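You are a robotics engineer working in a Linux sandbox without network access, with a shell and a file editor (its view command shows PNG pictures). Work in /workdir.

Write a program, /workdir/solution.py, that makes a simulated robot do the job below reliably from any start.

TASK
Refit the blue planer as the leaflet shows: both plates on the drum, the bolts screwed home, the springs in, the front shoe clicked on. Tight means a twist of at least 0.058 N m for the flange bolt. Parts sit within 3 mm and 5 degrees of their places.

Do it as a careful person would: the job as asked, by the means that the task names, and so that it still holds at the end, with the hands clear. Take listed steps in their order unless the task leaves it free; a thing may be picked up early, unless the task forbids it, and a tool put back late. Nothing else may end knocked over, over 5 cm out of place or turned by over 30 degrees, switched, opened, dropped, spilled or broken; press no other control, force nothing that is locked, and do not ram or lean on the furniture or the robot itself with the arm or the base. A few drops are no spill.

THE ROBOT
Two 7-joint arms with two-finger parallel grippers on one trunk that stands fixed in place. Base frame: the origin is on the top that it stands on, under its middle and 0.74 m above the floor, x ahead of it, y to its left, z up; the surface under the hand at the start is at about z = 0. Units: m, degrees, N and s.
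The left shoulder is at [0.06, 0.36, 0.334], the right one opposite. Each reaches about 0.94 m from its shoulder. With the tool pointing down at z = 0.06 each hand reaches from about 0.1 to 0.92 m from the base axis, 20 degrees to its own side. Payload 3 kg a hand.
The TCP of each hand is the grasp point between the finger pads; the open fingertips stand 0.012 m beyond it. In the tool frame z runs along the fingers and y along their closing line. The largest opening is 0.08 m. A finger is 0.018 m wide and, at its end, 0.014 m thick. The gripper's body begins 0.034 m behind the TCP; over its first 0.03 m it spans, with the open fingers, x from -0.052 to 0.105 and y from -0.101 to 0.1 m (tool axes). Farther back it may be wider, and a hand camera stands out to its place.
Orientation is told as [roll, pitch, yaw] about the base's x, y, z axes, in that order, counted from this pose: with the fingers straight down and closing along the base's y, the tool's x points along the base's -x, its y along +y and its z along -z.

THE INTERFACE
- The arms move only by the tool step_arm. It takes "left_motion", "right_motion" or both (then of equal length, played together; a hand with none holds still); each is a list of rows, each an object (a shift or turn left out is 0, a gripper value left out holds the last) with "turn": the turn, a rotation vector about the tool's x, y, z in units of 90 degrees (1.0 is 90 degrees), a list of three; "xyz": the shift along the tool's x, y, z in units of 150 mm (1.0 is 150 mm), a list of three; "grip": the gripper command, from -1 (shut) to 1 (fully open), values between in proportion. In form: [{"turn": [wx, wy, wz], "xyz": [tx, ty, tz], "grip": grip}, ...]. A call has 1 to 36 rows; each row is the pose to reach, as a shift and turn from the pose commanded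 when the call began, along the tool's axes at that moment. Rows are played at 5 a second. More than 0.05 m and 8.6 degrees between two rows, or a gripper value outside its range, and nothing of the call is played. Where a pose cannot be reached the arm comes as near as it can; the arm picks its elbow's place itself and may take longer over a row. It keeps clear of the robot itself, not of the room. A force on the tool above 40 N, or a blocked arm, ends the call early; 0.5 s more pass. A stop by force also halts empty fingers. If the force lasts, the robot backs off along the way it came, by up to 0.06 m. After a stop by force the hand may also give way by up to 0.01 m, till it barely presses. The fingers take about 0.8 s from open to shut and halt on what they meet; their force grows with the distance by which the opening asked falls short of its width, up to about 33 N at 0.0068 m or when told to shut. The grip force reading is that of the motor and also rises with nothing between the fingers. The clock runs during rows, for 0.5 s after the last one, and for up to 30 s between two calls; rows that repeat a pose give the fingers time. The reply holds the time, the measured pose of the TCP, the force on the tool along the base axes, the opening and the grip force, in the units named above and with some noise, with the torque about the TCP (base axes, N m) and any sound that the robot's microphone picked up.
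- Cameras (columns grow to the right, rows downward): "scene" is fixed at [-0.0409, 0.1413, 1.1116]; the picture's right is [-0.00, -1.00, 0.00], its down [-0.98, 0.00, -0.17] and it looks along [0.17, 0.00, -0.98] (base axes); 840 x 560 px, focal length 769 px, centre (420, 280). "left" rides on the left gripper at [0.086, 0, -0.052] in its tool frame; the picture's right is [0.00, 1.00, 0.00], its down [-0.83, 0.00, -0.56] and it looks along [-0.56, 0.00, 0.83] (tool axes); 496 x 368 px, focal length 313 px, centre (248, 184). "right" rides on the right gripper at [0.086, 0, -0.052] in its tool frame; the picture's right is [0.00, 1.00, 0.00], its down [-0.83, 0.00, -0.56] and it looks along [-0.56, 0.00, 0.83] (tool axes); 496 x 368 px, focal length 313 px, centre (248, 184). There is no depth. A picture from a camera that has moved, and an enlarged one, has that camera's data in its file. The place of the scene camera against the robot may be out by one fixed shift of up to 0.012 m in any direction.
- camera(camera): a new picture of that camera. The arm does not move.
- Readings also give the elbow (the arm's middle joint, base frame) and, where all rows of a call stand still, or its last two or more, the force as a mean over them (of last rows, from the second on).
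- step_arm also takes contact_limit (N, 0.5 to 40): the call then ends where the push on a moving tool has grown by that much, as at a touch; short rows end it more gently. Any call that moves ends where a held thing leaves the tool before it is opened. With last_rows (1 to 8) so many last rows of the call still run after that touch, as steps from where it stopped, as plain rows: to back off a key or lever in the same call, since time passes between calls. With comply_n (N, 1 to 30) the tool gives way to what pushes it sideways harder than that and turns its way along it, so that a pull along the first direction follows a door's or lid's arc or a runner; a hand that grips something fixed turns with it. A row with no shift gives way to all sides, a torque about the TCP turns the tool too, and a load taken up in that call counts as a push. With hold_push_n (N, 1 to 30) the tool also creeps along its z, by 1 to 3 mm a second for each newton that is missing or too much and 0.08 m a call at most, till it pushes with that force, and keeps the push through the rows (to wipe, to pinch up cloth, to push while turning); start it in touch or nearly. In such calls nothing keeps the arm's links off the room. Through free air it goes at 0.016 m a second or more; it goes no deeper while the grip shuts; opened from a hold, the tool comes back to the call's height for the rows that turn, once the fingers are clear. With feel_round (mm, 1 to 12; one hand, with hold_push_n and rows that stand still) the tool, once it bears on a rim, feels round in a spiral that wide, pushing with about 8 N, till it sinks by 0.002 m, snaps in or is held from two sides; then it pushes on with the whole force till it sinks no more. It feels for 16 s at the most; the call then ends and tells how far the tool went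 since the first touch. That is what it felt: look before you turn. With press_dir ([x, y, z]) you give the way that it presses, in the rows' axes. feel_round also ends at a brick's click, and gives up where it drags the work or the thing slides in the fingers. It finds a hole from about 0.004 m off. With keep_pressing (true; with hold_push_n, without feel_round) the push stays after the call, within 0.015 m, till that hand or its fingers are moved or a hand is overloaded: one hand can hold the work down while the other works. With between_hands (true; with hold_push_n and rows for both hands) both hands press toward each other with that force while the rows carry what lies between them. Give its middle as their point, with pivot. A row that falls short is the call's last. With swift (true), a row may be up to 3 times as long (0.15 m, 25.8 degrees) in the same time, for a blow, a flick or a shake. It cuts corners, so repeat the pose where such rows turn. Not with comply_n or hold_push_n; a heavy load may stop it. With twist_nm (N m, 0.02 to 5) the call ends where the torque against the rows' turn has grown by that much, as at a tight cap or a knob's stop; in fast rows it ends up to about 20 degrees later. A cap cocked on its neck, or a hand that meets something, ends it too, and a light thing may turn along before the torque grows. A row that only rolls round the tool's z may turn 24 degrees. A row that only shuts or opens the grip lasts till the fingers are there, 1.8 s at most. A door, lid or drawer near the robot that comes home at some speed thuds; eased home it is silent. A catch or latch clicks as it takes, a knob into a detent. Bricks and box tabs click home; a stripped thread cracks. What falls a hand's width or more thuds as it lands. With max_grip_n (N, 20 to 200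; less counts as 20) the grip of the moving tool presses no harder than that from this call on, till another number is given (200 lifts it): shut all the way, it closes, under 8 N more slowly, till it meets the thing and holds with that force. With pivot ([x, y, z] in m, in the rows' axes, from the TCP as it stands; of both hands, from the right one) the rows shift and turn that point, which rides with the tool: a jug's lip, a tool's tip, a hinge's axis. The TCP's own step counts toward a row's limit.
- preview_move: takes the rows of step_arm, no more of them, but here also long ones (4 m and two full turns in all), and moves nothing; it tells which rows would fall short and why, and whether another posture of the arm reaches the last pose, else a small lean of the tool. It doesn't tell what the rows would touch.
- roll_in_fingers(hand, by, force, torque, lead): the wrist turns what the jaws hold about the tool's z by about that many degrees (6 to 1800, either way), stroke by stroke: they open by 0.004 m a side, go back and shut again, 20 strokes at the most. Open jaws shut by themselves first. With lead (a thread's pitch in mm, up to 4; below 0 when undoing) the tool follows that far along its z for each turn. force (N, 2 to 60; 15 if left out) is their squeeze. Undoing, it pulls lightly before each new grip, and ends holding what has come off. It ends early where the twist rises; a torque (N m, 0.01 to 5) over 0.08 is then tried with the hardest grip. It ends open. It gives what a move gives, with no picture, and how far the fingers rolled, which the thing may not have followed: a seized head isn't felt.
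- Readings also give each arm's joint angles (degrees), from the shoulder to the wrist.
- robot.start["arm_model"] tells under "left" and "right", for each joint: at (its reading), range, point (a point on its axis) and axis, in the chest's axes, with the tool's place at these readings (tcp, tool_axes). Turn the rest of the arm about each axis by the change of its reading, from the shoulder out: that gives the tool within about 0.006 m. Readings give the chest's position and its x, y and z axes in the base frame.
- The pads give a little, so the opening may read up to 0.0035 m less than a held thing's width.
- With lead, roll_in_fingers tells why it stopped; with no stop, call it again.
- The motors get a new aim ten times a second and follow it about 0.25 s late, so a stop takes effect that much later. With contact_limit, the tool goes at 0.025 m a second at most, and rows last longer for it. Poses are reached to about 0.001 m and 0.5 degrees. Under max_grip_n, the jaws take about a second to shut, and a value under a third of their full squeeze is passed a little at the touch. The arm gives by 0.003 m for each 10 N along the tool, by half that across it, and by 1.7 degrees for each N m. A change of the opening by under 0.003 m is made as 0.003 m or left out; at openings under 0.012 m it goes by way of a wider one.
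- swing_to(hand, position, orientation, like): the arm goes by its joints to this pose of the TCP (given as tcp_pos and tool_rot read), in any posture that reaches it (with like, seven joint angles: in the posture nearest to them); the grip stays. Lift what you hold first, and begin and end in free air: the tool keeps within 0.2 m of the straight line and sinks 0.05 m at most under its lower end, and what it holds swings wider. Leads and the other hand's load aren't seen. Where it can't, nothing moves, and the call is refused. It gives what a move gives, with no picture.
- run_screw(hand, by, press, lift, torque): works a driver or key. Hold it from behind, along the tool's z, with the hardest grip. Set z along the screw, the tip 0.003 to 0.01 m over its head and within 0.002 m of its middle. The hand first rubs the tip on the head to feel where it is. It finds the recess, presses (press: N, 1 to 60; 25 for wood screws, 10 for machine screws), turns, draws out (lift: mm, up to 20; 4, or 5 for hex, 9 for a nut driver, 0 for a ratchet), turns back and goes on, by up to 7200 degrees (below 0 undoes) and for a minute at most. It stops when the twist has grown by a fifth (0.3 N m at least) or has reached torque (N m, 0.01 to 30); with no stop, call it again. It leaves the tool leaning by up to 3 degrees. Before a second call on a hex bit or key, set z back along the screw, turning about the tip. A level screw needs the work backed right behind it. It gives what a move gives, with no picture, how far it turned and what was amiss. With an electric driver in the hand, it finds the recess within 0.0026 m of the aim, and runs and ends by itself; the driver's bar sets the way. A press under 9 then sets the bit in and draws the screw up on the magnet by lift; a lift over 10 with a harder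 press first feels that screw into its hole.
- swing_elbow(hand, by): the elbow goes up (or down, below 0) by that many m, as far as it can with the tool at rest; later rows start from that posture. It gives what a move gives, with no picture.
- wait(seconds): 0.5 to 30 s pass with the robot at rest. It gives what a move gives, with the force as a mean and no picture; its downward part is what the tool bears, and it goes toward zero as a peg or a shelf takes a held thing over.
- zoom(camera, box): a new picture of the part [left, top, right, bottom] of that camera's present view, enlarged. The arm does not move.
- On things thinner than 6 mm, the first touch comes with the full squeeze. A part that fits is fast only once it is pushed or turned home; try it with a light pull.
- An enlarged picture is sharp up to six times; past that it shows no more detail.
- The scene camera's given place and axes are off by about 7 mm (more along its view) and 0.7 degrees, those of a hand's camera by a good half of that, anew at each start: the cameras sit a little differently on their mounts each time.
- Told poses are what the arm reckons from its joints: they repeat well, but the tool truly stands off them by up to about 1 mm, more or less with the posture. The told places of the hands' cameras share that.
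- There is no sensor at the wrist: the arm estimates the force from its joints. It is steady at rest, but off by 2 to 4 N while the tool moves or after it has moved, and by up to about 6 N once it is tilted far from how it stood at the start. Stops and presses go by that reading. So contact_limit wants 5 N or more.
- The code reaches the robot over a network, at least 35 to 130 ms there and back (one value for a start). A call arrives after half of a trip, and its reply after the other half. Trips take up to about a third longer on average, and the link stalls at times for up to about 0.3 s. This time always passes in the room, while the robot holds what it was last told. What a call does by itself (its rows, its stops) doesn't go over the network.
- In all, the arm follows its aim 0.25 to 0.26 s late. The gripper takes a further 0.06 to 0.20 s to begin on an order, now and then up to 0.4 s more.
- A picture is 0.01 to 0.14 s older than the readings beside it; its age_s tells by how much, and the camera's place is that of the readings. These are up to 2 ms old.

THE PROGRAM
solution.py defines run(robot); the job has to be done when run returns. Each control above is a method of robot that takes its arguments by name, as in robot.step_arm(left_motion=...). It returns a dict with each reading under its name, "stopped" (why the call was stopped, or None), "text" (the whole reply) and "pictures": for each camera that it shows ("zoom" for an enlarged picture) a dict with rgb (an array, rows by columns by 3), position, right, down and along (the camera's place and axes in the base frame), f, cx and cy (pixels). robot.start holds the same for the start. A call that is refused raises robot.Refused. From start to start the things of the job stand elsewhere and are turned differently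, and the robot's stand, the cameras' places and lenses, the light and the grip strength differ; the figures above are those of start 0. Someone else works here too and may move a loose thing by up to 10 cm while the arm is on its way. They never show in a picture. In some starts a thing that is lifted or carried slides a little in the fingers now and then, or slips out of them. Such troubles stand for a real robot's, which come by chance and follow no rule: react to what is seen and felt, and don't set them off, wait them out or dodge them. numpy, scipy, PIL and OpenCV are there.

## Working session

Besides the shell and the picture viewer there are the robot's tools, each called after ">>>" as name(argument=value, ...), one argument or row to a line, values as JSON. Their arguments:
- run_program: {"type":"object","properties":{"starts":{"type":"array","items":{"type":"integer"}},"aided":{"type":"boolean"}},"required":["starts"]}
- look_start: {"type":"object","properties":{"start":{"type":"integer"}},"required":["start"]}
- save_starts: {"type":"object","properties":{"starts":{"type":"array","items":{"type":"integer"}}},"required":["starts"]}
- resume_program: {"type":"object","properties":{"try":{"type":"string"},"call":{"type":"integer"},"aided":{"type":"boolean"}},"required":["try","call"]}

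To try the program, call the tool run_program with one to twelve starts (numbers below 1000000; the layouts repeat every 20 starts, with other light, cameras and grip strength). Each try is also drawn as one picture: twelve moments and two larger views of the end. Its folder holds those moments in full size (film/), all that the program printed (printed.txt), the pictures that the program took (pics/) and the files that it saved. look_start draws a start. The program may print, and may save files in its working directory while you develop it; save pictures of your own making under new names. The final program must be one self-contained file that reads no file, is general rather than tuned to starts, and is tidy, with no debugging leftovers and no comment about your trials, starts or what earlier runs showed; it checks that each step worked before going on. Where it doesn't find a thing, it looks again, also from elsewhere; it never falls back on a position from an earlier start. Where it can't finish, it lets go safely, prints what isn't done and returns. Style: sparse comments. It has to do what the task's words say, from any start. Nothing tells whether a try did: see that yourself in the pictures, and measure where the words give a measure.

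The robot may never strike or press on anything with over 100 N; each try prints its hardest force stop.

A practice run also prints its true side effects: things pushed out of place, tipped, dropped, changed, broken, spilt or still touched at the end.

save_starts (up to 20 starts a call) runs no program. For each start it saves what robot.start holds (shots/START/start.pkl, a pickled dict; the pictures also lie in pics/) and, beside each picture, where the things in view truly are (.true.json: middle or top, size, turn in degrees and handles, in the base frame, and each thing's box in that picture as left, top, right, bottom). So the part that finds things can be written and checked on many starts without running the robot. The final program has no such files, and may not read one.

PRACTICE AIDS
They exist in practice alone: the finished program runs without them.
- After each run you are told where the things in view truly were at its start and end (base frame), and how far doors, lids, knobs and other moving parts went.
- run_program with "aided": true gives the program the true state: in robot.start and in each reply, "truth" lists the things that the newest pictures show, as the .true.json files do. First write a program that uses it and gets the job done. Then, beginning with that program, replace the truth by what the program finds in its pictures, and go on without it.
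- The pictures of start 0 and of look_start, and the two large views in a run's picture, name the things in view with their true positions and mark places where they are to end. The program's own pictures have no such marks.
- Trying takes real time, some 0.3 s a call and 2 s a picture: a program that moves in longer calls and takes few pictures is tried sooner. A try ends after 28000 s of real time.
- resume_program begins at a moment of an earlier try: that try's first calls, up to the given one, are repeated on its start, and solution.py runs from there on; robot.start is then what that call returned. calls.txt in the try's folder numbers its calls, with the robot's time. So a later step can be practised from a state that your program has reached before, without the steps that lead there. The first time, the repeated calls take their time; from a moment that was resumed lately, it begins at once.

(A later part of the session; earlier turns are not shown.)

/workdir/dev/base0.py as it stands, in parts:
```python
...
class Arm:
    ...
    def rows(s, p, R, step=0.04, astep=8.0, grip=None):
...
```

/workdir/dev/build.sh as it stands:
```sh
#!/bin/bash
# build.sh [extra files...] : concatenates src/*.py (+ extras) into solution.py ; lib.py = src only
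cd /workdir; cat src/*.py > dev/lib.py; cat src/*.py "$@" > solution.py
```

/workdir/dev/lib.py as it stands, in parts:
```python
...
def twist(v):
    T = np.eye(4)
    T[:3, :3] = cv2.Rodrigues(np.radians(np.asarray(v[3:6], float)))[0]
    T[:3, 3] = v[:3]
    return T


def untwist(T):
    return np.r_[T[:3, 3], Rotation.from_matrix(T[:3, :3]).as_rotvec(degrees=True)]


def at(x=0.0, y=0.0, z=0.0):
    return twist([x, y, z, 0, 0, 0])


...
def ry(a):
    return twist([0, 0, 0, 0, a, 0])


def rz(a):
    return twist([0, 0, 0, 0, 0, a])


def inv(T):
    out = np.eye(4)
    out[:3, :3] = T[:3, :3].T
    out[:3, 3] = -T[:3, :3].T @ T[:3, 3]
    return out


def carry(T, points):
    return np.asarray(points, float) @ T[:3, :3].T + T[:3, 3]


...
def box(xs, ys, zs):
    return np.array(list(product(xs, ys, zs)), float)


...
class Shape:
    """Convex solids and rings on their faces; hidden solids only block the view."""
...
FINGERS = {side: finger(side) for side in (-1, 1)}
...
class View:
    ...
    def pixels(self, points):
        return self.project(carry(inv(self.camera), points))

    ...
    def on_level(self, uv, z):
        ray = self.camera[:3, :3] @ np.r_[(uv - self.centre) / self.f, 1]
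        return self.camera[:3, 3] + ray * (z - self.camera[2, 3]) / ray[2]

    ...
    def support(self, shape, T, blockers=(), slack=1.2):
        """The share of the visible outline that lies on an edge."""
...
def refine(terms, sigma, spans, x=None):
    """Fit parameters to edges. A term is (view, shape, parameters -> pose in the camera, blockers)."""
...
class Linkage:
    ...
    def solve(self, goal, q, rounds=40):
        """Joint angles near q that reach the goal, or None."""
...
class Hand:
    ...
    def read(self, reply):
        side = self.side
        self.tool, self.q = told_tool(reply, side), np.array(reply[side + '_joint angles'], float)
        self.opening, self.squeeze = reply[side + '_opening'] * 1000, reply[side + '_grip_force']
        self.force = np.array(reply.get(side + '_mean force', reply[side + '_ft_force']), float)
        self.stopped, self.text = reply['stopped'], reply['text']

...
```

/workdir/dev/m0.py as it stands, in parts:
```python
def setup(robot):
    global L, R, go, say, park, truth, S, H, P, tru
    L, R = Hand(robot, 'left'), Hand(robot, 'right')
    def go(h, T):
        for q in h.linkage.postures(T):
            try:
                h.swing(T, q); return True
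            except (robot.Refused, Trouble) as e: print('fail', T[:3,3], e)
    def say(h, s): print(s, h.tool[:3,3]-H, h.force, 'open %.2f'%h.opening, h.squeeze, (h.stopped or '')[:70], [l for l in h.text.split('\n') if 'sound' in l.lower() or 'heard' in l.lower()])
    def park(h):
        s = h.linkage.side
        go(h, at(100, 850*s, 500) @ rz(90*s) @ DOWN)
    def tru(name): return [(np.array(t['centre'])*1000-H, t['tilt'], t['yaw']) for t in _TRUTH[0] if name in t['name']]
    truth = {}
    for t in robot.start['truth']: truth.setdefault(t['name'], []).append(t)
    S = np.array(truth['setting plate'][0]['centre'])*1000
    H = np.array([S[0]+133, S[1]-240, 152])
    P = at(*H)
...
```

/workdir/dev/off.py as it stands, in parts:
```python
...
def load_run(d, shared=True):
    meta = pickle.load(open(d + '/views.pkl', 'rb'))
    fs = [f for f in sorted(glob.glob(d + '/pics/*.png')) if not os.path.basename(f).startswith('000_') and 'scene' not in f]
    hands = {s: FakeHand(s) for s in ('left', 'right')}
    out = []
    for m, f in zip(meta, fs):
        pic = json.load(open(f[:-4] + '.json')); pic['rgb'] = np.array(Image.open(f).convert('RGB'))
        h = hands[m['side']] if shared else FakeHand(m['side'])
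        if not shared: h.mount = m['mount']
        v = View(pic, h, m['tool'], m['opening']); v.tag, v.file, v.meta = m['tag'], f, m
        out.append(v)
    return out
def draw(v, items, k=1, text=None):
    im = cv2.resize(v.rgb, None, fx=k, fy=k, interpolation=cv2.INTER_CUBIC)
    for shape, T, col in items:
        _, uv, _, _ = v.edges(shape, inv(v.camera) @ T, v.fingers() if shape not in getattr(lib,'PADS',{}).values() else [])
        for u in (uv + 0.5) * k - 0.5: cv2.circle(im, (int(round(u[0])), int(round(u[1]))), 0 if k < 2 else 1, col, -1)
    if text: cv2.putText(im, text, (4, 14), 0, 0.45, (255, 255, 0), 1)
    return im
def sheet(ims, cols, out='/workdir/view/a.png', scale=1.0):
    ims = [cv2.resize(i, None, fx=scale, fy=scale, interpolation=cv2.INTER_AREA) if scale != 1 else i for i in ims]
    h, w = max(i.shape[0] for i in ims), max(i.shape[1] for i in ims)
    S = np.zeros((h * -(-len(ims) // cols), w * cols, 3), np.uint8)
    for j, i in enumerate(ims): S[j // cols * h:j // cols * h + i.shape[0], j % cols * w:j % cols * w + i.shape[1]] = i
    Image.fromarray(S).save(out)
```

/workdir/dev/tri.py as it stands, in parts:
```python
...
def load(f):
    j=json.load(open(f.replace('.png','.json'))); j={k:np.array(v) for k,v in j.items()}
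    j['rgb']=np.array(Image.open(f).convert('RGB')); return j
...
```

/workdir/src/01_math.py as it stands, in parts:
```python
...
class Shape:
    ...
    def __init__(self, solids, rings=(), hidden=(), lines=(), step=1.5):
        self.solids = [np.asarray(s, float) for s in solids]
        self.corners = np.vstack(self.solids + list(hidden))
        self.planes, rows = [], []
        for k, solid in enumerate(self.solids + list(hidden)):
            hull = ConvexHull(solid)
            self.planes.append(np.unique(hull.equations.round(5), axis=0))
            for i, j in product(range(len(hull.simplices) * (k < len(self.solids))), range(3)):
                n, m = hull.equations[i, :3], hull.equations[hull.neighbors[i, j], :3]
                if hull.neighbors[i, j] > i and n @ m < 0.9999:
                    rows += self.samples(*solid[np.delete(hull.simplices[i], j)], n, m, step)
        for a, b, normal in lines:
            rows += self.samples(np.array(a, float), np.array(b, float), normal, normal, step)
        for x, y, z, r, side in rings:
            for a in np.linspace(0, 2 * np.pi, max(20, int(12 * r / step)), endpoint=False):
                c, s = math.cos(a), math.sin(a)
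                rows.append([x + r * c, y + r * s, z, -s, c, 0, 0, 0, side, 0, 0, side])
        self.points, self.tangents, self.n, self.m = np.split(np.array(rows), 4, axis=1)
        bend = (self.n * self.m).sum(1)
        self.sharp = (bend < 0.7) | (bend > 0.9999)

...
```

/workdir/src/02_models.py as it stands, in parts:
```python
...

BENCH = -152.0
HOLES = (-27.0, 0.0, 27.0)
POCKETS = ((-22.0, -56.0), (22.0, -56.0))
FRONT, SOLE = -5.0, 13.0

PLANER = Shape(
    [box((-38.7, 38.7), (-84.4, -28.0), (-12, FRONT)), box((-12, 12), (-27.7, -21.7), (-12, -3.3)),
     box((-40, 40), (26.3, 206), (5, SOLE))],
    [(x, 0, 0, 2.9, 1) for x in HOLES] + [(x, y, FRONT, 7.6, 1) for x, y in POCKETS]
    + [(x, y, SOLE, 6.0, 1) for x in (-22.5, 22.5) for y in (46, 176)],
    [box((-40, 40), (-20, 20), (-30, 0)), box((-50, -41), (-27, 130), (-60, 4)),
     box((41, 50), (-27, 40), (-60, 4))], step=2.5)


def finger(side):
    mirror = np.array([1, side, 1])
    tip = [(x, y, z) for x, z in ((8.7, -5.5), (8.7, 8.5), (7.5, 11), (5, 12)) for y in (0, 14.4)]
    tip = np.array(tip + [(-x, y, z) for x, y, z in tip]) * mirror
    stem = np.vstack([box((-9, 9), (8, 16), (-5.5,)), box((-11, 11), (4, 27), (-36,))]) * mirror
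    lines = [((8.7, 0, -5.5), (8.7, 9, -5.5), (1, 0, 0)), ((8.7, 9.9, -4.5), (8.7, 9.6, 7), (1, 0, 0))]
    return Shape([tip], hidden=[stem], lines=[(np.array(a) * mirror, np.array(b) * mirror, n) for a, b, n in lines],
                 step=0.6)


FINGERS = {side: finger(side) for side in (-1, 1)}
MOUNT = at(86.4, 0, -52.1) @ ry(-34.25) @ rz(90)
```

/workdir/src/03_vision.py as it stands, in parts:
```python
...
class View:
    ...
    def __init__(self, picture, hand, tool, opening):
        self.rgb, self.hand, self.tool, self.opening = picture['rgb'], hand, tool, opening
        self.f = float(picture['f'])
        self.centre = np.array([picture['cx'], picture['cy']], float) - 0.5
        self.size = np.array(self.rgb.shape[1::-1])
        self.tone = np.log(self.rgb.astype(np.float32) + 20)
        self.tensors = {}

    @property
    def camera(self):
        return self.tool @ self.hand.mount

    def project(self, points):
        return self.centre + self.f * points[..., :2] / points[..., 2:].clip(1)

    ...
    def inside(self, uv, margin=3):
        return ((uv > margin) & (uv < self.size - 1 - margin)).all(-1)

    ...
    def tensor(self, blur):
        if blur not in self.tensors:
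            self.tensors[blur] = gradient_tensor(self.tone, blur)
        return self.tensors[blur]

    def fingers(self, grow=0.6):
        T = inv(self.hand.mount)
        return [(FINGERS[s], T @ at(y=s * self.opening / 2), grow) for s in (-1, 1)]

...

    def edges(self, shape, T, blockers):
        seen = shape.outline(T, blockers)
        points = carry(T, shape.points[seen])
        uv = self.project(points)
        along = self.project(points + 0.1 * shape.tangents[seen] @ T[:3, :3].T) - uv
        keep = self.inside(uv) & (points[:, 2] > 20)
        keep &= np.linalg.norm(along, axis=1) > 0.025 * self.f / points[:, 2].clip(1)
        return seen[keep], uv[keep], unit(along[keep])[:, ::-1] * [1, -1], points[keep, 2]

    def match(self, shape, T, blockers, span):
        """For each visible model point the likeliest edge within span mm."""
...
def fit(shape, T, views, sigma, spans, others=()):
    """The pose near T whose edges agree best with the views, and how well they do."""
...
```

```bash
cd /workdir
python3 - <<'E'
s=open('src/03_vision.py').read()
s=s.replace('''    def fingers(self, grow=0.6):''','''    def field(self, blur):
        """Edge directions as doubled angles, of length near 1 on a clear edge."""
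        if blur not in self.fields:
            J = self.tensor(blur)
            F = (J[..., 0] - J[..., 2]) + 2j * J[..., 1]
            F = F / (np.abs(F) + 0.08 ** 2)
            F[[0, -1]] = F[:, [0, -1]] = 0
            self.fields[blur] = F.astype(np.complex64)
        return self.fields[blur]

    def sample(self, image, uv):
        u, v = np.moveaxis((uv + 0.5).clip(0, self.size - 1).astype(int), -1, 0)
        return image[v, u]

    def agreement(self, shape, T, shifts, blockers, grain, most=120):
        """How well the outline lies on edges, to within grain mm, for each shift of T in the camera's frame."""
        seen, _, normal, depth = self.edges(shape, T, blockers, framed=False)
        if len(seen) < 6:
            return np.zeros(len(shifts))
        pick = np.linspace(0, len(seen) - 1, min(most, len(seen))).astype(int)
        blur = 0.9 * 1.5 ** max(0, round(math.log(0.5 * grain * self.f / np.median(depth) / 0.9, 1.5)))
        uv = self.project((carry(T, shape.points[seen[pick]]) + shifts[:, None]).astype(np.float32))
        wanted = (normal[pick, 0] - 1j * normal[pick, 1]) ** 2
        return (self.sample(self.field(blur), uv) @ wanted).real / len(pick)

    def slide(self, shape, T, blockers, span):
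        """The shift across the line of sight, of up to span mm, that best lays the outline on edges."""
        steps = np.linspace(-span, span, 25)
        shifts = box(steps, steps, (0,))
        return shifts[self.agreement(shape, T, shifts, blockers, span / 12, 240).argmax()]

    def fingers(self, grow=0.6):''')
s=s.replace("        self.tensors = {}\n","        self.tensors, self.fields = {}, {}\n")
s=s.replace("def edges(self, shape, T, blockers):","def edges(self, shape, T, blockers, framed=True):")
s=s.replace("keep = self.inside(uv) & (points[:, 2] > 20)","keep = (self.inside(uv) | (not framed)) & (points[:, 2] > 20)")
open('src/03_vision.py','w').write(s)
s=open('src/02_models.py').read()
s=s.replace("(26.3, 206)","(26.3, 190)").replace("(46, 176)","(46, 160)")
open('src/02_models.py','w').write(s)
E
dev/build.sh; cat > dev/bundle.py <<'E'
from off import *
from scipy.spatial import cKDTree
def station(d):
    m = pickle.load(open(d+'/views.pkl','rb'))[0]['truth']
    S = np.array([t for t in m if t['name']=='setting plate'][0]['centre'])*1000
    return at(S[0]+133, S[1]-240, 152)
def bundle(make, par, psig, groups, spans, verbose=True):
    """make(par)->dict of shapes. groups: list of dict(x, sigma, terms=[(view, key, place(x), blockers)])"""
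    names=list(psig); p0={k:par[k] for k in names}
    for span in spans:
        shapes=make(par); D={k:[] for k in shapes}
        for n in names:
            sh=make({**par,n:par[n]+0.01})
            for k in shapes:
                d,i=cKDTree(np.c_[sh[k].points,sh[k].n+sh[k].m]).query(np.c_[shapes[k].points,shapes[k].n+shapes[k].m])
                dd=(sh[k].points[i]-shapes[k].points)/0.01; dd[d>0.1]=0
                D[k].append(dd)
        A=np.diag([psig[n]**-2. for n in names]); b=np.array([(par[n]-p0[n])/psig[n]**2 for n in names]); keep=[]; allr=[]
        for g in groups:
            x=g['x']; sg=np.array(g['sigma'],float); rows=[]
            for v,k,place,bl in g['terms']:
                sh=shapes[k]; T=place(x); m=v.match(sh,T,bl,span)
                if m is None: continue
                seen=v.edges(sh,T,bl)[0]
                f=lambda T,p:((v.project(carry(T,p))-m[1])*m[2]).sum(1)
                r=f(T,m[0]); w=m[3]/(1+(r/max(0.6,m[4]/5))**2)/max(1,m[4]/4)**2*min(1,120/len(r))
                Jx=np.array([f(place(x+d),m[0])-r for d in np.eye(len(x))*1e-3]).T*1e3
                Jp=np.array([f(T,m[0]+dd[seen]*1e-3)-r for dd in D[k]]).T*1e3 if names else np.zeros((len(r),0))
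                rows.append((r,w,Jx,Jp)); allr.append(r[m[3]>0.5])
            r,w,Jx,Jp=(np.concatenate(c) for c in zip(*rows))
            Hxx=Jx.T@(Jx*w[:,None])+np.diag(sg**-2.); Hxp=Jx.T@(Jp*w[:,None]); gx=Jx.T@(w*r)+x/sg**2
            Hi=np.linalg.inv(Hxx)
            A=A+Jp.T@(Jp*w[:,None])-Hxp.T@Hi@Hxp; b=b+Jp.T@(w*r)-Hxp.T@Hi@gx; keep.append((g,Hi,Hxp,gx))
        dp=-np.linalg.solve(A,b) if names else np.zeros(0)
        for n,d in zip(names,dp): par[n]+=d
        for g,Hi,Hxp,gx in keep: g['x']=g['x']-Hi@(gx+Hxp@dp); g['sd']=np.sqrt(np.diag(Hi))
    if verbose: print('median|r|',np.median(np.abs(np.concatenate(allr))).round(2), {k:round(float(par[k]),2) for k in names})
    return par
E
cat > dev/t_planer.py <<'E'
from bundle import *
def make(p):
    return {'p':Shape([box((-p['bw'],p['bw']),(p['by0'],p['by1']),(p['bz0'],p['bz'])), box((-p['ww'],p['ww']),(p['wy0'],p['wy1']),(-12,p['wz'])), box((-p['sw'],p['sw']),(p['sy0'],p['sy1']),(p['sz0'],p['sz']))],
      [(x*p['hx'],p['hy'],p['hz'],p['hr'],1) for x in (-1,0,1)]+[(x*p['px'],p['py'],p['bz'],p['pr'],1) for x in (-1,1)]+[(x*p['cx'],y,p['sz'],p['cr'],1) for x in (-1,1) for y in (p['cy0'],p['cy1'])],
      [box((-40,40),(-20,20),(-30,p['hz'])), box((-50,-41),(-27,130),(-60,4)), box((41,50),(-27,40),(-60,4))], step=2.5)}
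par=dict(bw=38.7,by0=-84.4,by1=-28,bz=-5,bz0=-16,ww=12,wy0=-27.7,wy1=-21.7,wz=-3.3,sw=40,sy0=26.3,sy1=190,sz0=5,sz=13,hx=27,hy=0,hz=0,hr=2.9,px=22,py=-56,pr=7.6,cx=22.5,cy0=46,cy1=160,cr=6)
psig={k:1.0 for k in par}; psig['hy']=psig['hz']=1e-3
groups=[]
for s in range(10):
    d=f'runs/010_start{s}'; vs=load_run(d); P=station(d)
    for side,views in (('right',vs[3:6]+vs[:1]),('left',vs[11:14])):
        terms=[]; obs=[]
        for k,v in enumerate(views):
            C=inv(v.camera)@P
            T=at(*v.slide(PLANER,C,v.fingers(),12))@C
            T,q=fit(PLANER,v.camera@T,[v],[5,5,5,1,1,1],[2,1.5,0.8])
            obs.append(inv(v.camera)@T)
            # x: mount(6), arm error(3), per view tool noise(6 each)
            def place(x,k=k,v=v,P=P): return inv(v.tool@twist(x[9+6*k:15+6*k])@MOUNT@twist(x[:6]))@at(*x[6:9])@P
            terms.append((v,'p',place,v.fingers()))
        sigma=np.array([4]*3+[.5]*3+[.5]*3+([.25]*3+[.08]*3)*len(views))
        x=least_squares(lambda x: np.r_[np.concatenate([untwist(inv(t[2](x))@o)*[3,3,1,3,3,3] for t,o in zip(terms,obs)]),x/sigma],np.zeros(len(sigma))).x
        groups.append(dict(x=x,sigma=sigma,terms=terms,name=(s,side)))
bundle(make,par,{},groups,[2,1.5,1])
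bundle(make,par,psig,groups,[3,2,1.5,1,.8,.6,.6])
for g in groups: print(g['name'],g['x'][:9], 'tool rms',g['x'][9:].reshape(-1,6).std(0).round(2))
print(groups[0]['sd'][:9])
pickle.dump({g['name']:g['x'] for g in groups},open('dev/mounts010.pkl','wb'))
sh=make(par)['p']
g=groups[6]
sheet([draw(v,[(sh,v.camera@pl(g['x']),(255,0,0))],2) for v,_,pl,_ in g['terms']],2,scale=0.8)
E
time python3 dev/t_planer.py
```

```text
median|r| 0.57 {}
median|r| 0.3 {'bw': 38.64, 'by0': -84.23, 'by1': -27.87, 'bz': -4.66, 'bz0': -15.87, 'ww': 12.11, 'wy0': -27.65, 'wy1': -21.51, 'wz': -3.1, 'sw': 40.2, 'sy0': 25.69, 'sy1': 191.16, 'sz0': 5.81, 'sz': 13.23, 'hx': 26.84, 'hy': -0.0, 'hz': -0.0, 'hr': 2.64, 'px': 21.83, 'py': -55.67, 'pr': 7.88, 'cx': 22.38, 'cy0': 45.75, 'cy1': 160.7, 'cr': 5.98}
(0, 'right') [ 1.54  1.61  3.29 -0.08  0.35 -0.25 -0.07  0.06  0.08] tool rms [0.03 0.06 0.02 0.02 0.01 0.01]
(0, 'left') [ 0.41  3.63 -6.02 -0.19 -0.05 -0.24 -0.51  0.63 -0.03] tool rms [0.04 0.21 0.08 0.03 0.03 0.03]
(1, 'right') [-1.12  0.54 -0.94 -0.05  0.07  0.06  0.14 -0.09  0.05] tool rms [0.04 0.05 0.05 0.01 0.01 0.02]
(1, 'left') [ 0.64  3.57 -8.94  0.31  0.5  -0.11 -1.23 -0.29 -0.15] tool rms [0.14 0.12 0.07 0.02 0.01 0.01]
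(2, 'right') [-0.43  2.16 -3.13  0.43 -0.28 -0.09  0.71 -0.32 -0.24] tool rms [0.09 0.04 0.04 0.02 0.02 0.01]
(2, 'left') [ 1.87 -3.36  4.19  0.23  0.01  0.17 -0.49  0.25 -0.01] tool rms [0.04 0.1  0.05 0.01 0.01 0.01]
(3, 'right') [-1.75 -2.81  2.15  0.38 -0.03 -0.1   0.21 -0.1  -0.11] tool rms [0.03 0.07 0.05 0.01 0.01 0.01]
(3, 'left') [-1.61  3.27  6.3   0.84 -0.04 -0.01  0.49  0.33 -0.22] tool rms [0.13 0.08 0.02 0.01 0.02 0.01]
(4, 'right') [-2.74 -1.2   6.04 -0.13  0.08  0.27  0.48 -0.4  -0.18] tool rms [0.07 0.   0.1  0.01 0.02 0.01]
(4, 'left') [-0.84  0.11 -5.05 -0.4  -0.09  0.23 -0.94 -0.27 -0.19] tool rms [0.13 0.09 0.07 0.01 0.02 0.  ]
(5, 'right') [-0.82 -2.46  8.   -0.09  0.2  -0.23  0.09 -0.37  0.02] tool rms [0.04 0.05 0.04 0.01 0.01 0.01]
(5, 'left') [ 2.22  2.98 -7.96  0.24  0.15  0.03 -0.2   0.37 -0.16] tool rms [0.02 0.07 0.05 0.01 0.01 0.01]
(6, 'right') [ 4.24 -1.05 -4.74 -0.01 -0.01  0.18  0.3   0.41  0.03] tool rms [0.03 0.05 0.06 0.01 0.   0.02]
(6, 'left') [ 0.2  -1.45  5.53  0.14 -0.16 -0.23  0.75 -0.18 -0.02] tool rms [0.02 0.08 0.1  0.02 0.01 0.01]
(7, 'right') [ 1.78  2.62 -7.47 -0.1   0.    0.23 -0.16 -0.   -0.42] tool rms [0.08 0.02 0.08 0.02 0.01 0.02]
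(7, 'left') [-1.11  0.55  2.66 -0.39  0.14  0.1  -0.54 -0.49  0.17] tool rms [0.12 0.07 0.04 0.01 0.01 0.02]
(8, 'right') [ 2.05 -2.01  2.74  0.27  0.2  -0.09 -0.32  0.15  0.05] tool rms [0.03 0.13 0.05 0.03 0.   0.02]
(8, 'left') [ 1.95 -0.35  2.71 -0.24  0.08  0.07  0.41  0.24 -0.07] tool rms [0.02 0.03 0.14 0.01 0.01 0.  ]
(9, 'right') [-5.13  1.04 -1.36  0.2  -0.01  0.23  0.5   0.37 -0.11] tool rms [0.03 0.08 0.03 0.02 0.01 0.02]
(9, 'left') [-1.59 -5.78  1.03  0.05 -0.22 -0.3   0.37 -0.41 -0.1 ] tool rms [0.06 0.08 0.06 0.02 0.02 0.01]
[0.42 0.48 0.42 0.11 0.1  0.06 0.23 0.24 0.41]
real	0m23.151s
user	0m35.198s
sys	0m1.033s
```

```bash
cd /workdir && cat > dev/t_f0.py <<'E'
from bundle import *
M=pickle.load(open('dev/mounts010.pkl','rb'))
ims=[]
for s in (2,):
    vs=load_run(f'runs/010_start{s}')
    for side,views in (('right',vs[1:3]),('left',vs[9:11])):
        for sg,v in zip((-1,1),views):
            v.hand.mount=MOUNT@twist(M[s,side][:6])
            im=cv2.resize(v.rgb,None,fx=2,fy=2,interpolation=cv2.INTER_CUBIC)
            _,uv,_,_=v.edges(FINGERS[sg],inv(v.hand.mount)@at(y=sg*v.opening/2),[])
            for u in (uv+.5)*2-.5: cv2.circle(im,(int(u[0]),int(u[1])),1,(255,0,0),-1)
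            ims.append(im); print(v.opening,v.f)
sheet(ims,2,scale=0.9)
E
python3 dev/t_f0.py
```

```text
80.10000000000001 896.2
80.10000000000001 896.2
80.10000000000001 896.2
80.10000000000001 896.2
```

View /workdir/view/a.png

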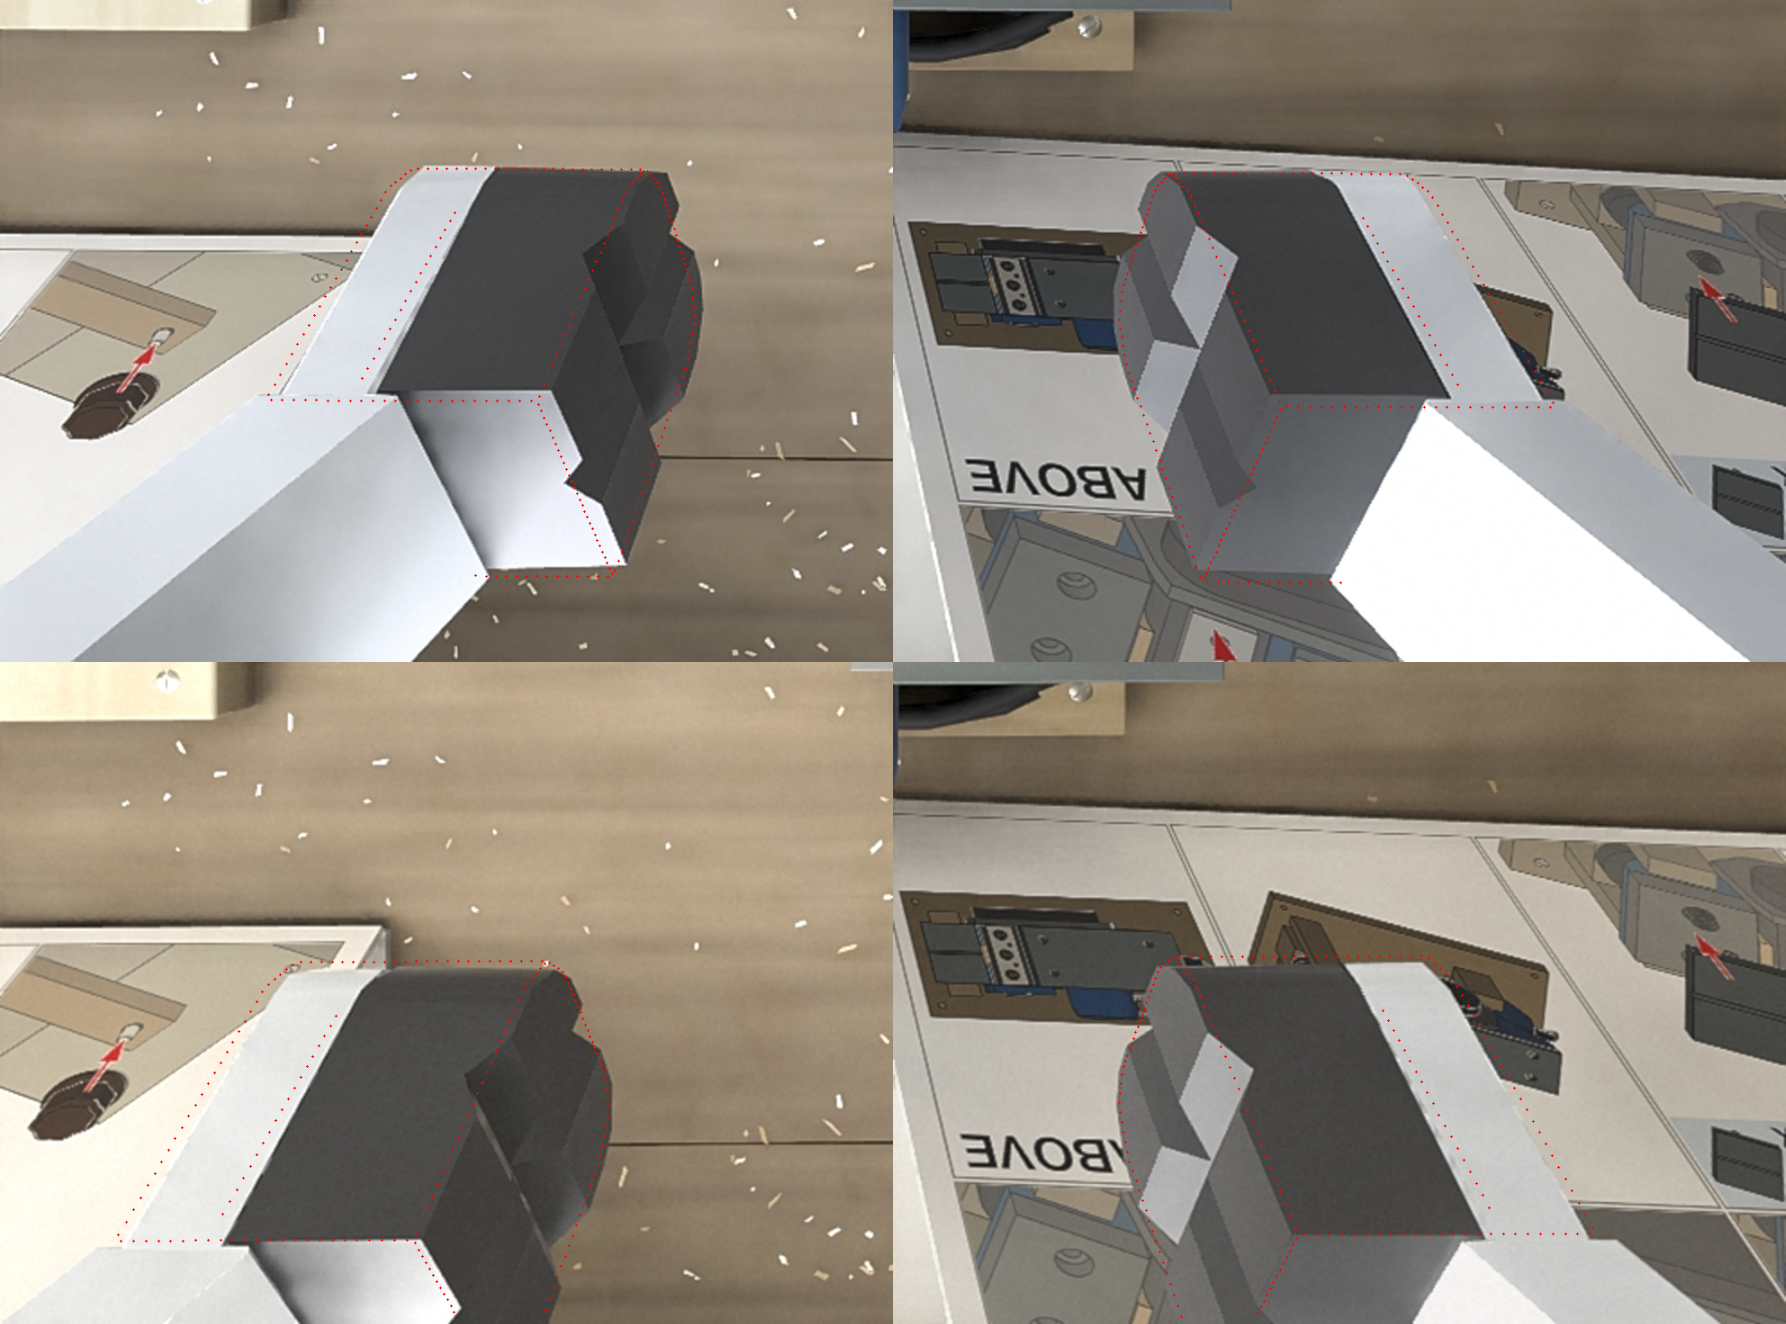

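```bash
cd /workdir && python3 - <<'E'
s=open('src/01_math.py').read()
s=s.replace("        self.corners = np.vstack(self.solids + list(hidden))\n","")
s=s.replace("        bend = (self.n * self.m).sum(1)\n","        self.corners = np.vstack(self.solids + list(hidden) or [self.points])\n        bend = (self.n * self.m).sum(1)\n")
s=s.replace("        self.points, self.tangents, self.n, self.m = np.split(np.array(rows), 4, axis=1)","        self.points, self.tangents, self.n, self.m = np.split(np.array(rows).reshape(-1, 12), 4, axis=1)")
open('src/01_math.py','w').write(s)
E
dev/build.sh; cat > dev/t_f1.py <<'E'
from bundle import *
def make(p):
    out={'p':Shape([box((-p['bw'],p['bw']),(p['by0'],p['by1']),(p['bz0'],p['bz'])), box((-p['ww'],p['ww']),(p['wy0'],p['wy1']),(-12,p['wz'])), box((-p['sw'],p['sw']),(p['sy0'],p['sy1']),(p['sz0'],p['sz']))],
      [(x*p['hx'],0,0,p['hr'],1) for x in (-1,0,1)]+[(x*p['px'],p['py'],p['bz'],p['pr'],1) for x in (-1,1)]+[(x*p['cx'],y,p['sz'],p['cr'],1) for x in (-1,1) for y in (p['cy0'],p['cy1'])],
      [box((-40,40),(-20,20),(-30,0)), box((-50,-41),(-27,130),(-60,4)), box((41,50),(-27,40),(-60,4))], step=2.5)}
    w,z,e=p['w'],p['z0'],p['e']
    L=[((w,.5,z),(w,8.5,z)),((-w,.5,z),(-w,7,z)),((w,p['b0'],-4.5),(w,p['b1'],6.5)),((w,p['o0'],-4.5),(w,p['o1'],6.5)),((7.5,1,p['tz']),(7.5,12,p['tz'])),
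       ((8,e,z),(3,e,z)),((-8,e,z),(-3,e,z)),((-w,e,-4.5),(-w,e,.5))]
    for s in (-1,1):
        m=np.array([1,s,1]); out[s]=Shape([],lines=[(a*m,b*m,(1,0,0)) for a,b in L],step=.5)
    return out
par={'bw': 38.64, 'by0': -84.23, 'by1': -27.87, 'bz': -4.66, 'bz0': -15.87, 'ww': 12.11, 'wy0': -27.65, 'wy1': -21.51, 'wz': -3.1, 'sw': 40.2, 'sy0': 25.69, 'sy1': 191.16, 'sz0': 5.81, 'sz': 13.23, 'hx': 26.84, 'hr': 2.64, 'px': 21.83, 'py': -55.67, 'pr': 7.88, 'cx': 22.38, 'cy0': 45.75, 'cy1': 160.7, 'cr': 5.98,
 'w':8.7,'z0':-5.3,'e':0,'b0':9.4,'b1':9.4,'o0':14,'o1':14,'tz':11}
psig={k:1.0 for k in par}; psig['e']=1e-3
M=pickle.load(open('dev/mounts010.pkl','rb'))
groups=[]
for s in range(10):
    d=f'runs/010_start{s}'; vs=load_run(d); P=station(d)
    for side,views,fv in (('right',vs[3:6]+vs[:1],vs[1:3]),('left',vs[11:14],vs[9:11])):
        terms=[]
        for k,v in enumerate(views):
            def place(x,k=k,v=v,P=P): return inv(v.tool@twist(x[9+6*k:15+6*k])@MOUNT@twist(x[:6]))@at(*x[6:9])@P
            terms.append((v,'p',place,v.fingers()))
        for sg,v in zip((-1,1),fv):
            terms.append((v,sg,lambda x,sg=sg:inv(MOUNT@twist(x[:6]))@at(y=sg*40),[]))
        sigma=np.array([4]*3+[.5]*3+[.5]*3+([.25]*3+[.08]*3)*len(views))
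        groups.append(dict(x=M[s,side].copy(),sigma=sigma,terms=terms,name=(s,side)))
bundle(make,par,psig,groups,[1.2,1.2,1,.8,.6,.5,.4,.4,.4])
for g in groups: print(g['name'],g['x'][:9], (g['x']-M[g['name']])[:3])
print(groups[0]['sd'][:9], np.mean([g['x'][:9] for g in groups],0))
pickle.dump({g['name']:g['x'] for g in groups},open('dev/mounts010b.pkl','wb'))
sh=make(par); ims=[]
for g in groups[4:8]:
    for v,k,pl,_ in g['terms'][-2:]:
        im=v.rgb.copy(); 
        for u in v.edges(sh[k],pl(g['x']),[])[1]: im[int(u[1]+.5),int(u[0]+.5)]=(255,0,0)
        ims.append(im)
sheet(ims,4)
E
time python3 dev/t_f1.py
```

```text
median|r| 0.32 {'bw': 38.9, 'by0': -84.82, 'by1': -28.05, 'bz': -4.68, 'bz0': -15.97, 'ww': 12.18, 'wy0': -27.85, 'wy1': -21.66, 'wz': -3.09, 'sw': 40.47, 'sy0': 25.86, 'sy1': 191.77, 'sz0': 5.69, 'sz': 13.33, 'hx': 27.03, 'hr': 2.65, 'px': 21.98, 'py': -56.06, 'pr': 7.93, 'cx': 22.53, 'cy0': 46.07, 'cy1': 161.32, 'cr': 6.03, 'w': 8.8, 'z0': -5.85, 'e': -0.0, 'b0': 9.49, 'b1': 9.48, 'o0': 14.46, 'o1': 14.37, 'tz': 10.32}
(0, 'right') [ 1.11  1.67  1.89 -0.06  0.48 -0.21 -0.15  0.15  0.16] [-0.43  0.05 -1.41]
(0, 'left') [ 0.27  4.08 -7.8  -0.04  0.12 -0.03 -0.47  1.07  0.26] [-0.14  0.45 -1.79]
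(1, 'right') [-0.53  0.84 -2.66  0.05  0.02  0.   -0.1   0.26  0.32] [ 0.59  0.3  -1.71]
(1, 'left') [  0.51   4.13 -10.12   0.56   0.56  -0.12  -1.37  -0.1   -0.38] [-0.13  0.57 -1.18]
(2, 'right') [-0.74  2.41 -4.9   0.49 -0.18 -0.09  0.62 -0.2   0.11] [-0.31  0.25 -1.77]
(2, 'left') [ 2.04 -3.73  3.21  0.14 -0.04  0.18 -0.53  0.36 -0.21] [ 0.16 -0.37 -0.98]
(3, 'right') [-1.56 -2.75  0.64  0.43 -0.02 -0.12  0.05  0.17  0.04] [ 0.19  0.05 -1.51]
(3, 'left') [-2.17  3.17  5.86  0.87  0.01  0.08  0.38  0.12  0.3 ] [-0.56 -0.1  -0.44]
(4, 'right') [-2.94 -1.2   4.66 -0.14  0.15  0.32  0.46 -0.27 -0.06] [-0.21 -0.   -1.38]
(4, 'left') [-1.1   0.02 -6.18 -0.37 -0.06  0.22 -1.11 -0.23 -0.41] [-0.26 -0.09 -1.13]
(5, 'right') [-0.73 -2.3   6.68 -0.08  0.2  -0.24  0.12 -0.16  0.14] [ 0.09  0.16 -1.32]
(5, 'left') [ 2.51  3.2  -9.71  0.35  0.1  -0.05 -0.37  0.63  0.09] [ 0.28  0.22 -1.74]
(6, 'right') [ 4.26 -1.1  -6.43  0.01  0.07  0.15  0.1   0.65  0.26] [ 0.02 -0.05 -1.68]
(6, 'left') [ 0.53 -1.5   4.23  0.09 -0.27 -0.32  0.78 -0.07  0.08] [ 0.34 -0.04 -1.29]
(7, 'right') [  0.45   1.27 -10.2   -0.16   0.11   0.14  -0.03  -0.81  -2.64] [-1.33 -1.34 -2.73]
(7, 'left') [-1.05  0.8   1.33 -0.26  0.01  0.   -0.77 -0.54  0.15] [ 0.06  0.25 -1.32]
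(8, 'right') [ 2.13 -2.3   1.33  0.28  0.18 -0.16 -0.56  0.22  0.06] [ 0.08 -0.29 -1.41]
(8, 'left') [ 1.98 -0.02  1.22 -0.2   0.07  0.03  0.45  0.31  0.17] [ 0.04  0.33 -1.49]
(9, 'right') [-5.49  1.31 -2.82  0.3   0.14  0.17  0.37  0.58 -0.03] [-0.36  0.27 -1.46]
(9, 'left') [-1.55 -6.07  0.19 -0.06 -0.3  -0.26  0.43 -0.48 -0.35] [ 0.04 -0.29 -0.84]
[0.13 0.09 0.04 0.06 0.06 0.03 0.17 0.17 0.17] [-0.1   0.1  -1.48  0.11  0.07 -0.02 -0.09  0.08 -0.1 ]
real	0m27.564s
user	0m39.002s
sys	0m0.779s
```

View /workdir/view/a.png

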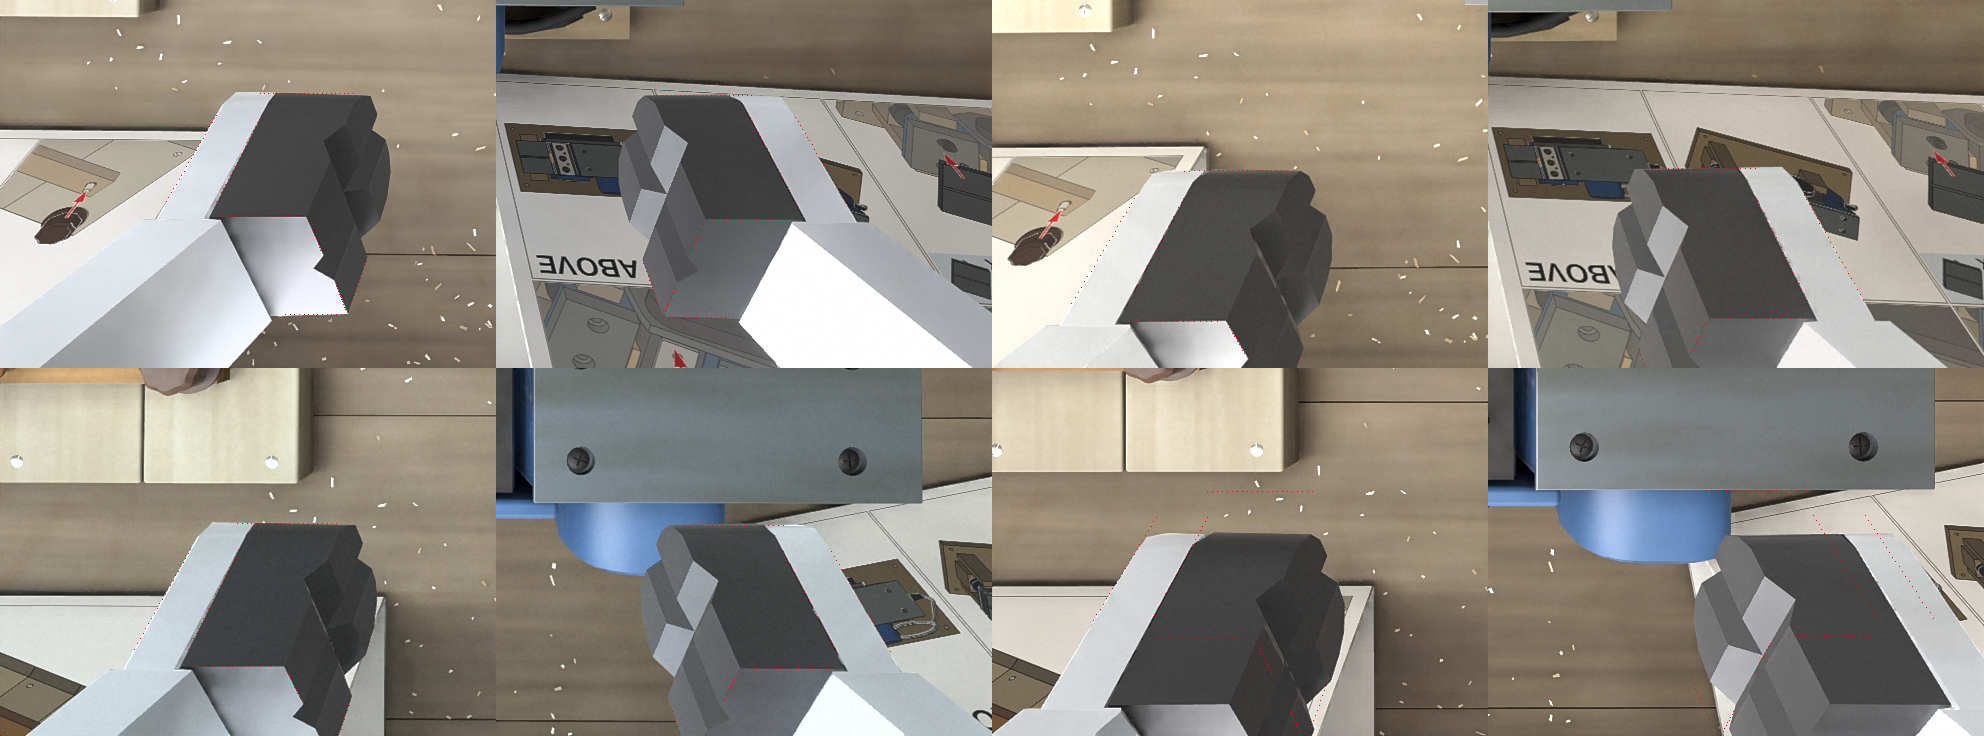

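```bash
cd /workdir && python3 - <<'E'
s=open('src/02_models.py').read()
i=s.index('BENCH =')
s=s[:i]+'''BENCH = -152.0
HOLES = (-27.0, 0.0, 27.0)
POCKETS = ((-22.0, -56.0), (22.0, -56.0))
FRONT, SOLE = -4.7, 13.3

PLANER = Shape(
    [box((-38.9, 38.9), (-84.8, -28.0), (-16, FRONT)), box((-12.2, 12.2), (-27.8, -21.7), (-12, -3.1)),
     box((-40.5, 40.5), (25.9, 191.7), (5.7, SOLE))],
    [(x, 0, 0, 2.65, 1) for x in HOLES] + [(x, y, FRONT, 7.9, 1) for x, y in POCKETS]
    + [(x, y, SOLE, 6.0, 1) for x in (-22.5, 22.5) for y in (46.1, 161.3)],
    [box((-40, 40), (-20, 20), (-30, 0)), box((-50, -41), (-27, 130), (-60, 4)),
     box((41, 50), (-27, 40), (-60, 4))], step=2.5)


def finger(side):
    mirror = np.array([1, side, 1])
    tip = [(s * x, y, z) for x, z in ((8.8, -5.85), (8.8, 7), (7.4, 10.5), (3.8, 12)) for y in (0, 14.4) for s in (-1, 1)]
    stem = np.vstack([box((-9, 9), (8, 16), (-5.85,)), box((-11, 11), (4, 27), (-36,))])
    lines = [((8.8, 0.5, -5.85), (8.8, 8.5, -5.85)), ((-8.8, 0.5, -5.85), (-8.8, 7, -5.85)),
             ((8.8, 9.5, -4.5), (8.8, 9.5, 6.5)), ((8.8, 14.45, -4.5), (8.8, 14.4, 6.5)),
             ((7.5, 1, 10.32), (7.5, 12, 10.32)), ((8, 0, -5.85), (3, 0, -5.85)), ((-8, 0, -5.85), (-3, 0, -5.85))]
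    return (Shape([], hidden=[tip * mirror, stem * mirror]),
            Shape([], lines=[(a * mirror, b * mirror, (1, 0, 0)) for a, b in lines], step=0.5))


FINGERS, PADS = ({side: finger(side)[k] for side in (-1, 1)} for k in (0, 1))
MOUNT = at(86.4, 0, -52.1) @ ry(-34.25) @ rz(90)

'''
open('src/02_models.py','w').write(s)
E
cat > src/06_calib.py <<'E'

# ---------------------------------------------------------------- finding the planer, setting the cameras right

def pad_terms(views, mount):
    return [(view, PADS[s], lambda x, s=s, view=view: inv(mount(x)) @ at(y=s * view.opening / 2), [])
            for view in views for s in (-1, 1)]


def mount_from_fingers(view):
    """The camera's place on the hand, from one whole picture of the open fingers."""
    steps = np.arange(-14, 14.1, 0.7)
    shifts = box(steps, steps, steps[::2])
    worth = sum(view.agreement(pad, place(None), shifts, [], 1.0) for _, pad, place, _ in pad_terms([view], lambda _: MOUNT))
    mount = MOUNT @ at(*-shifts[worth.argmax()])
    return mount @ at(*refine(pad_terms([view], lambda x: mount @ at(*x)), [2, 2, 2], (1.0, 0.6)))


def find_planer(view):
    """The planer's pose in a picture from above, and how well it fits."""
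    middle = view.on_level(view.centre, -BENCH)
    steps = np.arange(-330, 331, 7.0)
    spots = box(middle[0] + steps, middle[1] + steps, (-BENCH,))
    spots = spots[view.inside(view.pixels(spots))]
    C, found = inv(view.camera), []
    for yaw in range(0, 360, 5):
        worth = view.agreement(PLANER, C @ at(*middle) @ rz(yaw), (spots - middle) @ C[:3, :3].T, [], 7, 80)
        found.append((worth.max(), at(*spots[worth.argmax()]) @ rz(yaw)))
    found.sort(key=lambda f: -f[0])
    return max((fit(PLANER, T, [view], [5, 5, 5, 1e-3, 1e-3, 3], (7, 5, 3, 2)) for _, T in found[:6]), key=lambda f: f[1])


def calibrate(hand, planer, finger_views, planer_views):
    """Set the hand's camera mount; give the planer's pose as this arm reckons it, and the worst fit."""
    start, terms, seen = hand.mount, [], []
    for k, view in enumerate(planer_views):
        T = inv(view.camera) @ planer
        T = view.camera @ at(*view.slide(PLANER, T, view.fingers(), 9)) @ T
        seen.append(inv(view.camera) @ fit(PLANER, T, [view], [3, 3, 6, 1, 1, 1], (2.5, 1.5, 0.8))[0])

        def place(x, k=k, view=view):
            return inv(view.tool @ twist(x[12 + 6 * k:18 + 6 * k]) @ start @ twist(x[:6])) @ planer @ twist(x[6:12])
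        terms.append((view, PLANER, place, view.fingers()))
    sigma = np.array([1.5] * 3 + [0.5] * 3 + [10, 10, 10, 0.1, 0.1, 3] + ([0.25] * 3 + [0.08] * 3) * len(seen))
    pads = pad_terms(finger_views, lambda x: start @ twist(x[:6]))
    x = least_squares(lambda x: np.concatenate([2 * untwist(inv(t[2](x)) @ T) for t, T in zip(terms, seen)] + [
        x / sigma, 3 * (start @ twist(x[:6]) @ inv(start))[:3, 3]]), np.zeros(len(sigma))).x
    x = refine(terms + pads, sigma, (1.2, 0.8, 0.5, 0.5), x)
    hand.mount = start @ twist(x[:6])
    fingers = sorted(view.support(pad, place(x)) for view, pad, place, _ in pads)[-2:]
    return planer @ twist(x[6:12]), min(fingers + [view.support(PLANER, place(x), b) for view, _, place, b in terms])
E
dev/build.sh; cat > dev/t_cal.py <<'E'
from bundle import *
M=pickle.load(open('dev/mounts010b.pkl','rb')); out={}
for s in range(10):
    d=f'runs/010_start{s}'; vs=load_run(d); P=station(d)
    t=time.time(); h=vs[0].hand
    h.mount=mount_from_fingers(vs[0]); m0=untwist(inv(MOUNT)@h.mount); t1=time.time()
    T,q=find_planer(vs[0]); t2=time.time()
    T2,q2=calibrate(h,T,vs[1:3],vs[3:6])
    print(s,'m0',m0[:3],'find',untwist(inv(P)@T)[[0,1,2,5]],round(q,2),'cal',untwist(inv(P)@T2),round(q2,2),'dm',(untwist(inv(MOUNT)@h.mount)-M[s,'right'][:6]),np.diff([t,t1,t2,time.time()]))
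    out[s]=(h.mount,T2)
pickle.dump(out,open('dev/cal010.pkl','wb'))
E
python3 dev/t_cal.py
```

```text
0 m0 [2.18 1.7  1.75] find [-0.92 -1.53  0.64 -0.38] 0.91 cal [-0.19  0.09  0.23 -0.    0.01 -0.03] 0.86 dm [-0.03  0.02 -0.03  0.02  0.01  0.  ] [1.02 2.63 0.58]
1 m0 [-0.49  0.75 -2.69] find [ 0.2  -0.28  0.42 -0.02] 0.92 cal [-0.14  0.28  0.43 -0.03  0.02  0.06] 0.82 dm [-0.   -0.04 -0.02 -0.01  0.   -0.01] [1.03 2.65 0.55]
2 m0 [-1.03  1.47 -4.78] find [ 3.24  1.27  0.12 -0.18] 0.9 cal [ 0.63 -0.26  0.25  0.02 -0.    0.05] 0.76 dm [-0.15 -0.11 -0.09 -0.04  0.06 -0.02] [0.98 3.23 0.56]
3 m0 [-1.47 -3.45  0.73] find [ 2.82  0.59  0.38 -0.2 ] 0.9 cal [ 0.06  0.18  0.18 -0.   -0.    0.06] 0.82 dm [-0.1  -0.21 -0.05 -0.1   0.04 -0.01] [0.99 2.7  0.62]
4 m0 [-2.97 -0.94  4.51] find [ 0.05 -1.   -0.27  0.15] 0.89 cal [ 0.58 -0.35 -0.02 -0.03 -0.02 -0.07] 0.65 dm [ 0.15 -0.1   0.01 -0.06 -0.07  0.03] [1.05 3.13 0.66]
5 m0 [-0.12 -2.2   6.61] find [-0.3  -1.43 -0.12 -0.29] 0.91 cal [ 0.19 -0.24  0.21 -0.01  0.01 -0.06] 0.77 dm [ 0.24 -0.04 -0.01 -0.02 -0.11  0.06] [0.96 2.92 0.67]
6 m0 [ 4.26 -1.31 -6.59] find [0.43 0.73 0.49 0.21] 0.9 cal [-0.01  0.75  0.42  0.04 -0.02  0.21] 0.74 dm [-0.48 -0.25 -0.08 -0.09  0.19 -0.13] [1.02 2.96 0.55]
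7 m0 [  0.58   1.54 -10.3 ] find [-0.75 -1.53 -3.73  0.1 ] 0.92 cal [ 0.3  -0.9  -3.48 -0.07  0.06  0.06] 0.87 dm [ 0.05  0.15  0.03  0.07 -0.03 -0.  ] [0.93 3.11 0.48]
8 m0 [ 2.62 -2.81  1.43] find [ 0.94 -1.06  0.06 -0.15] 0.88 cal [-0.66  0.26  0.13 -0.   -0.01  0.11] 0.72 dm [-0.15 -0.09 -0.   -0.05  0.06 -0.03] [0.9  3.09 0.58]
9 m0 [-5.39  0.91 -2.71] find [2.76 0.35 0.05 0.25] 0.94 cal [ 0.3   0.67  0.02  0.01 -0.    0.18] 0.81 dm [-0.48 -0.01  0.04 -0.01  0.2  -0.09] [0.98 3.25 0.59]
```

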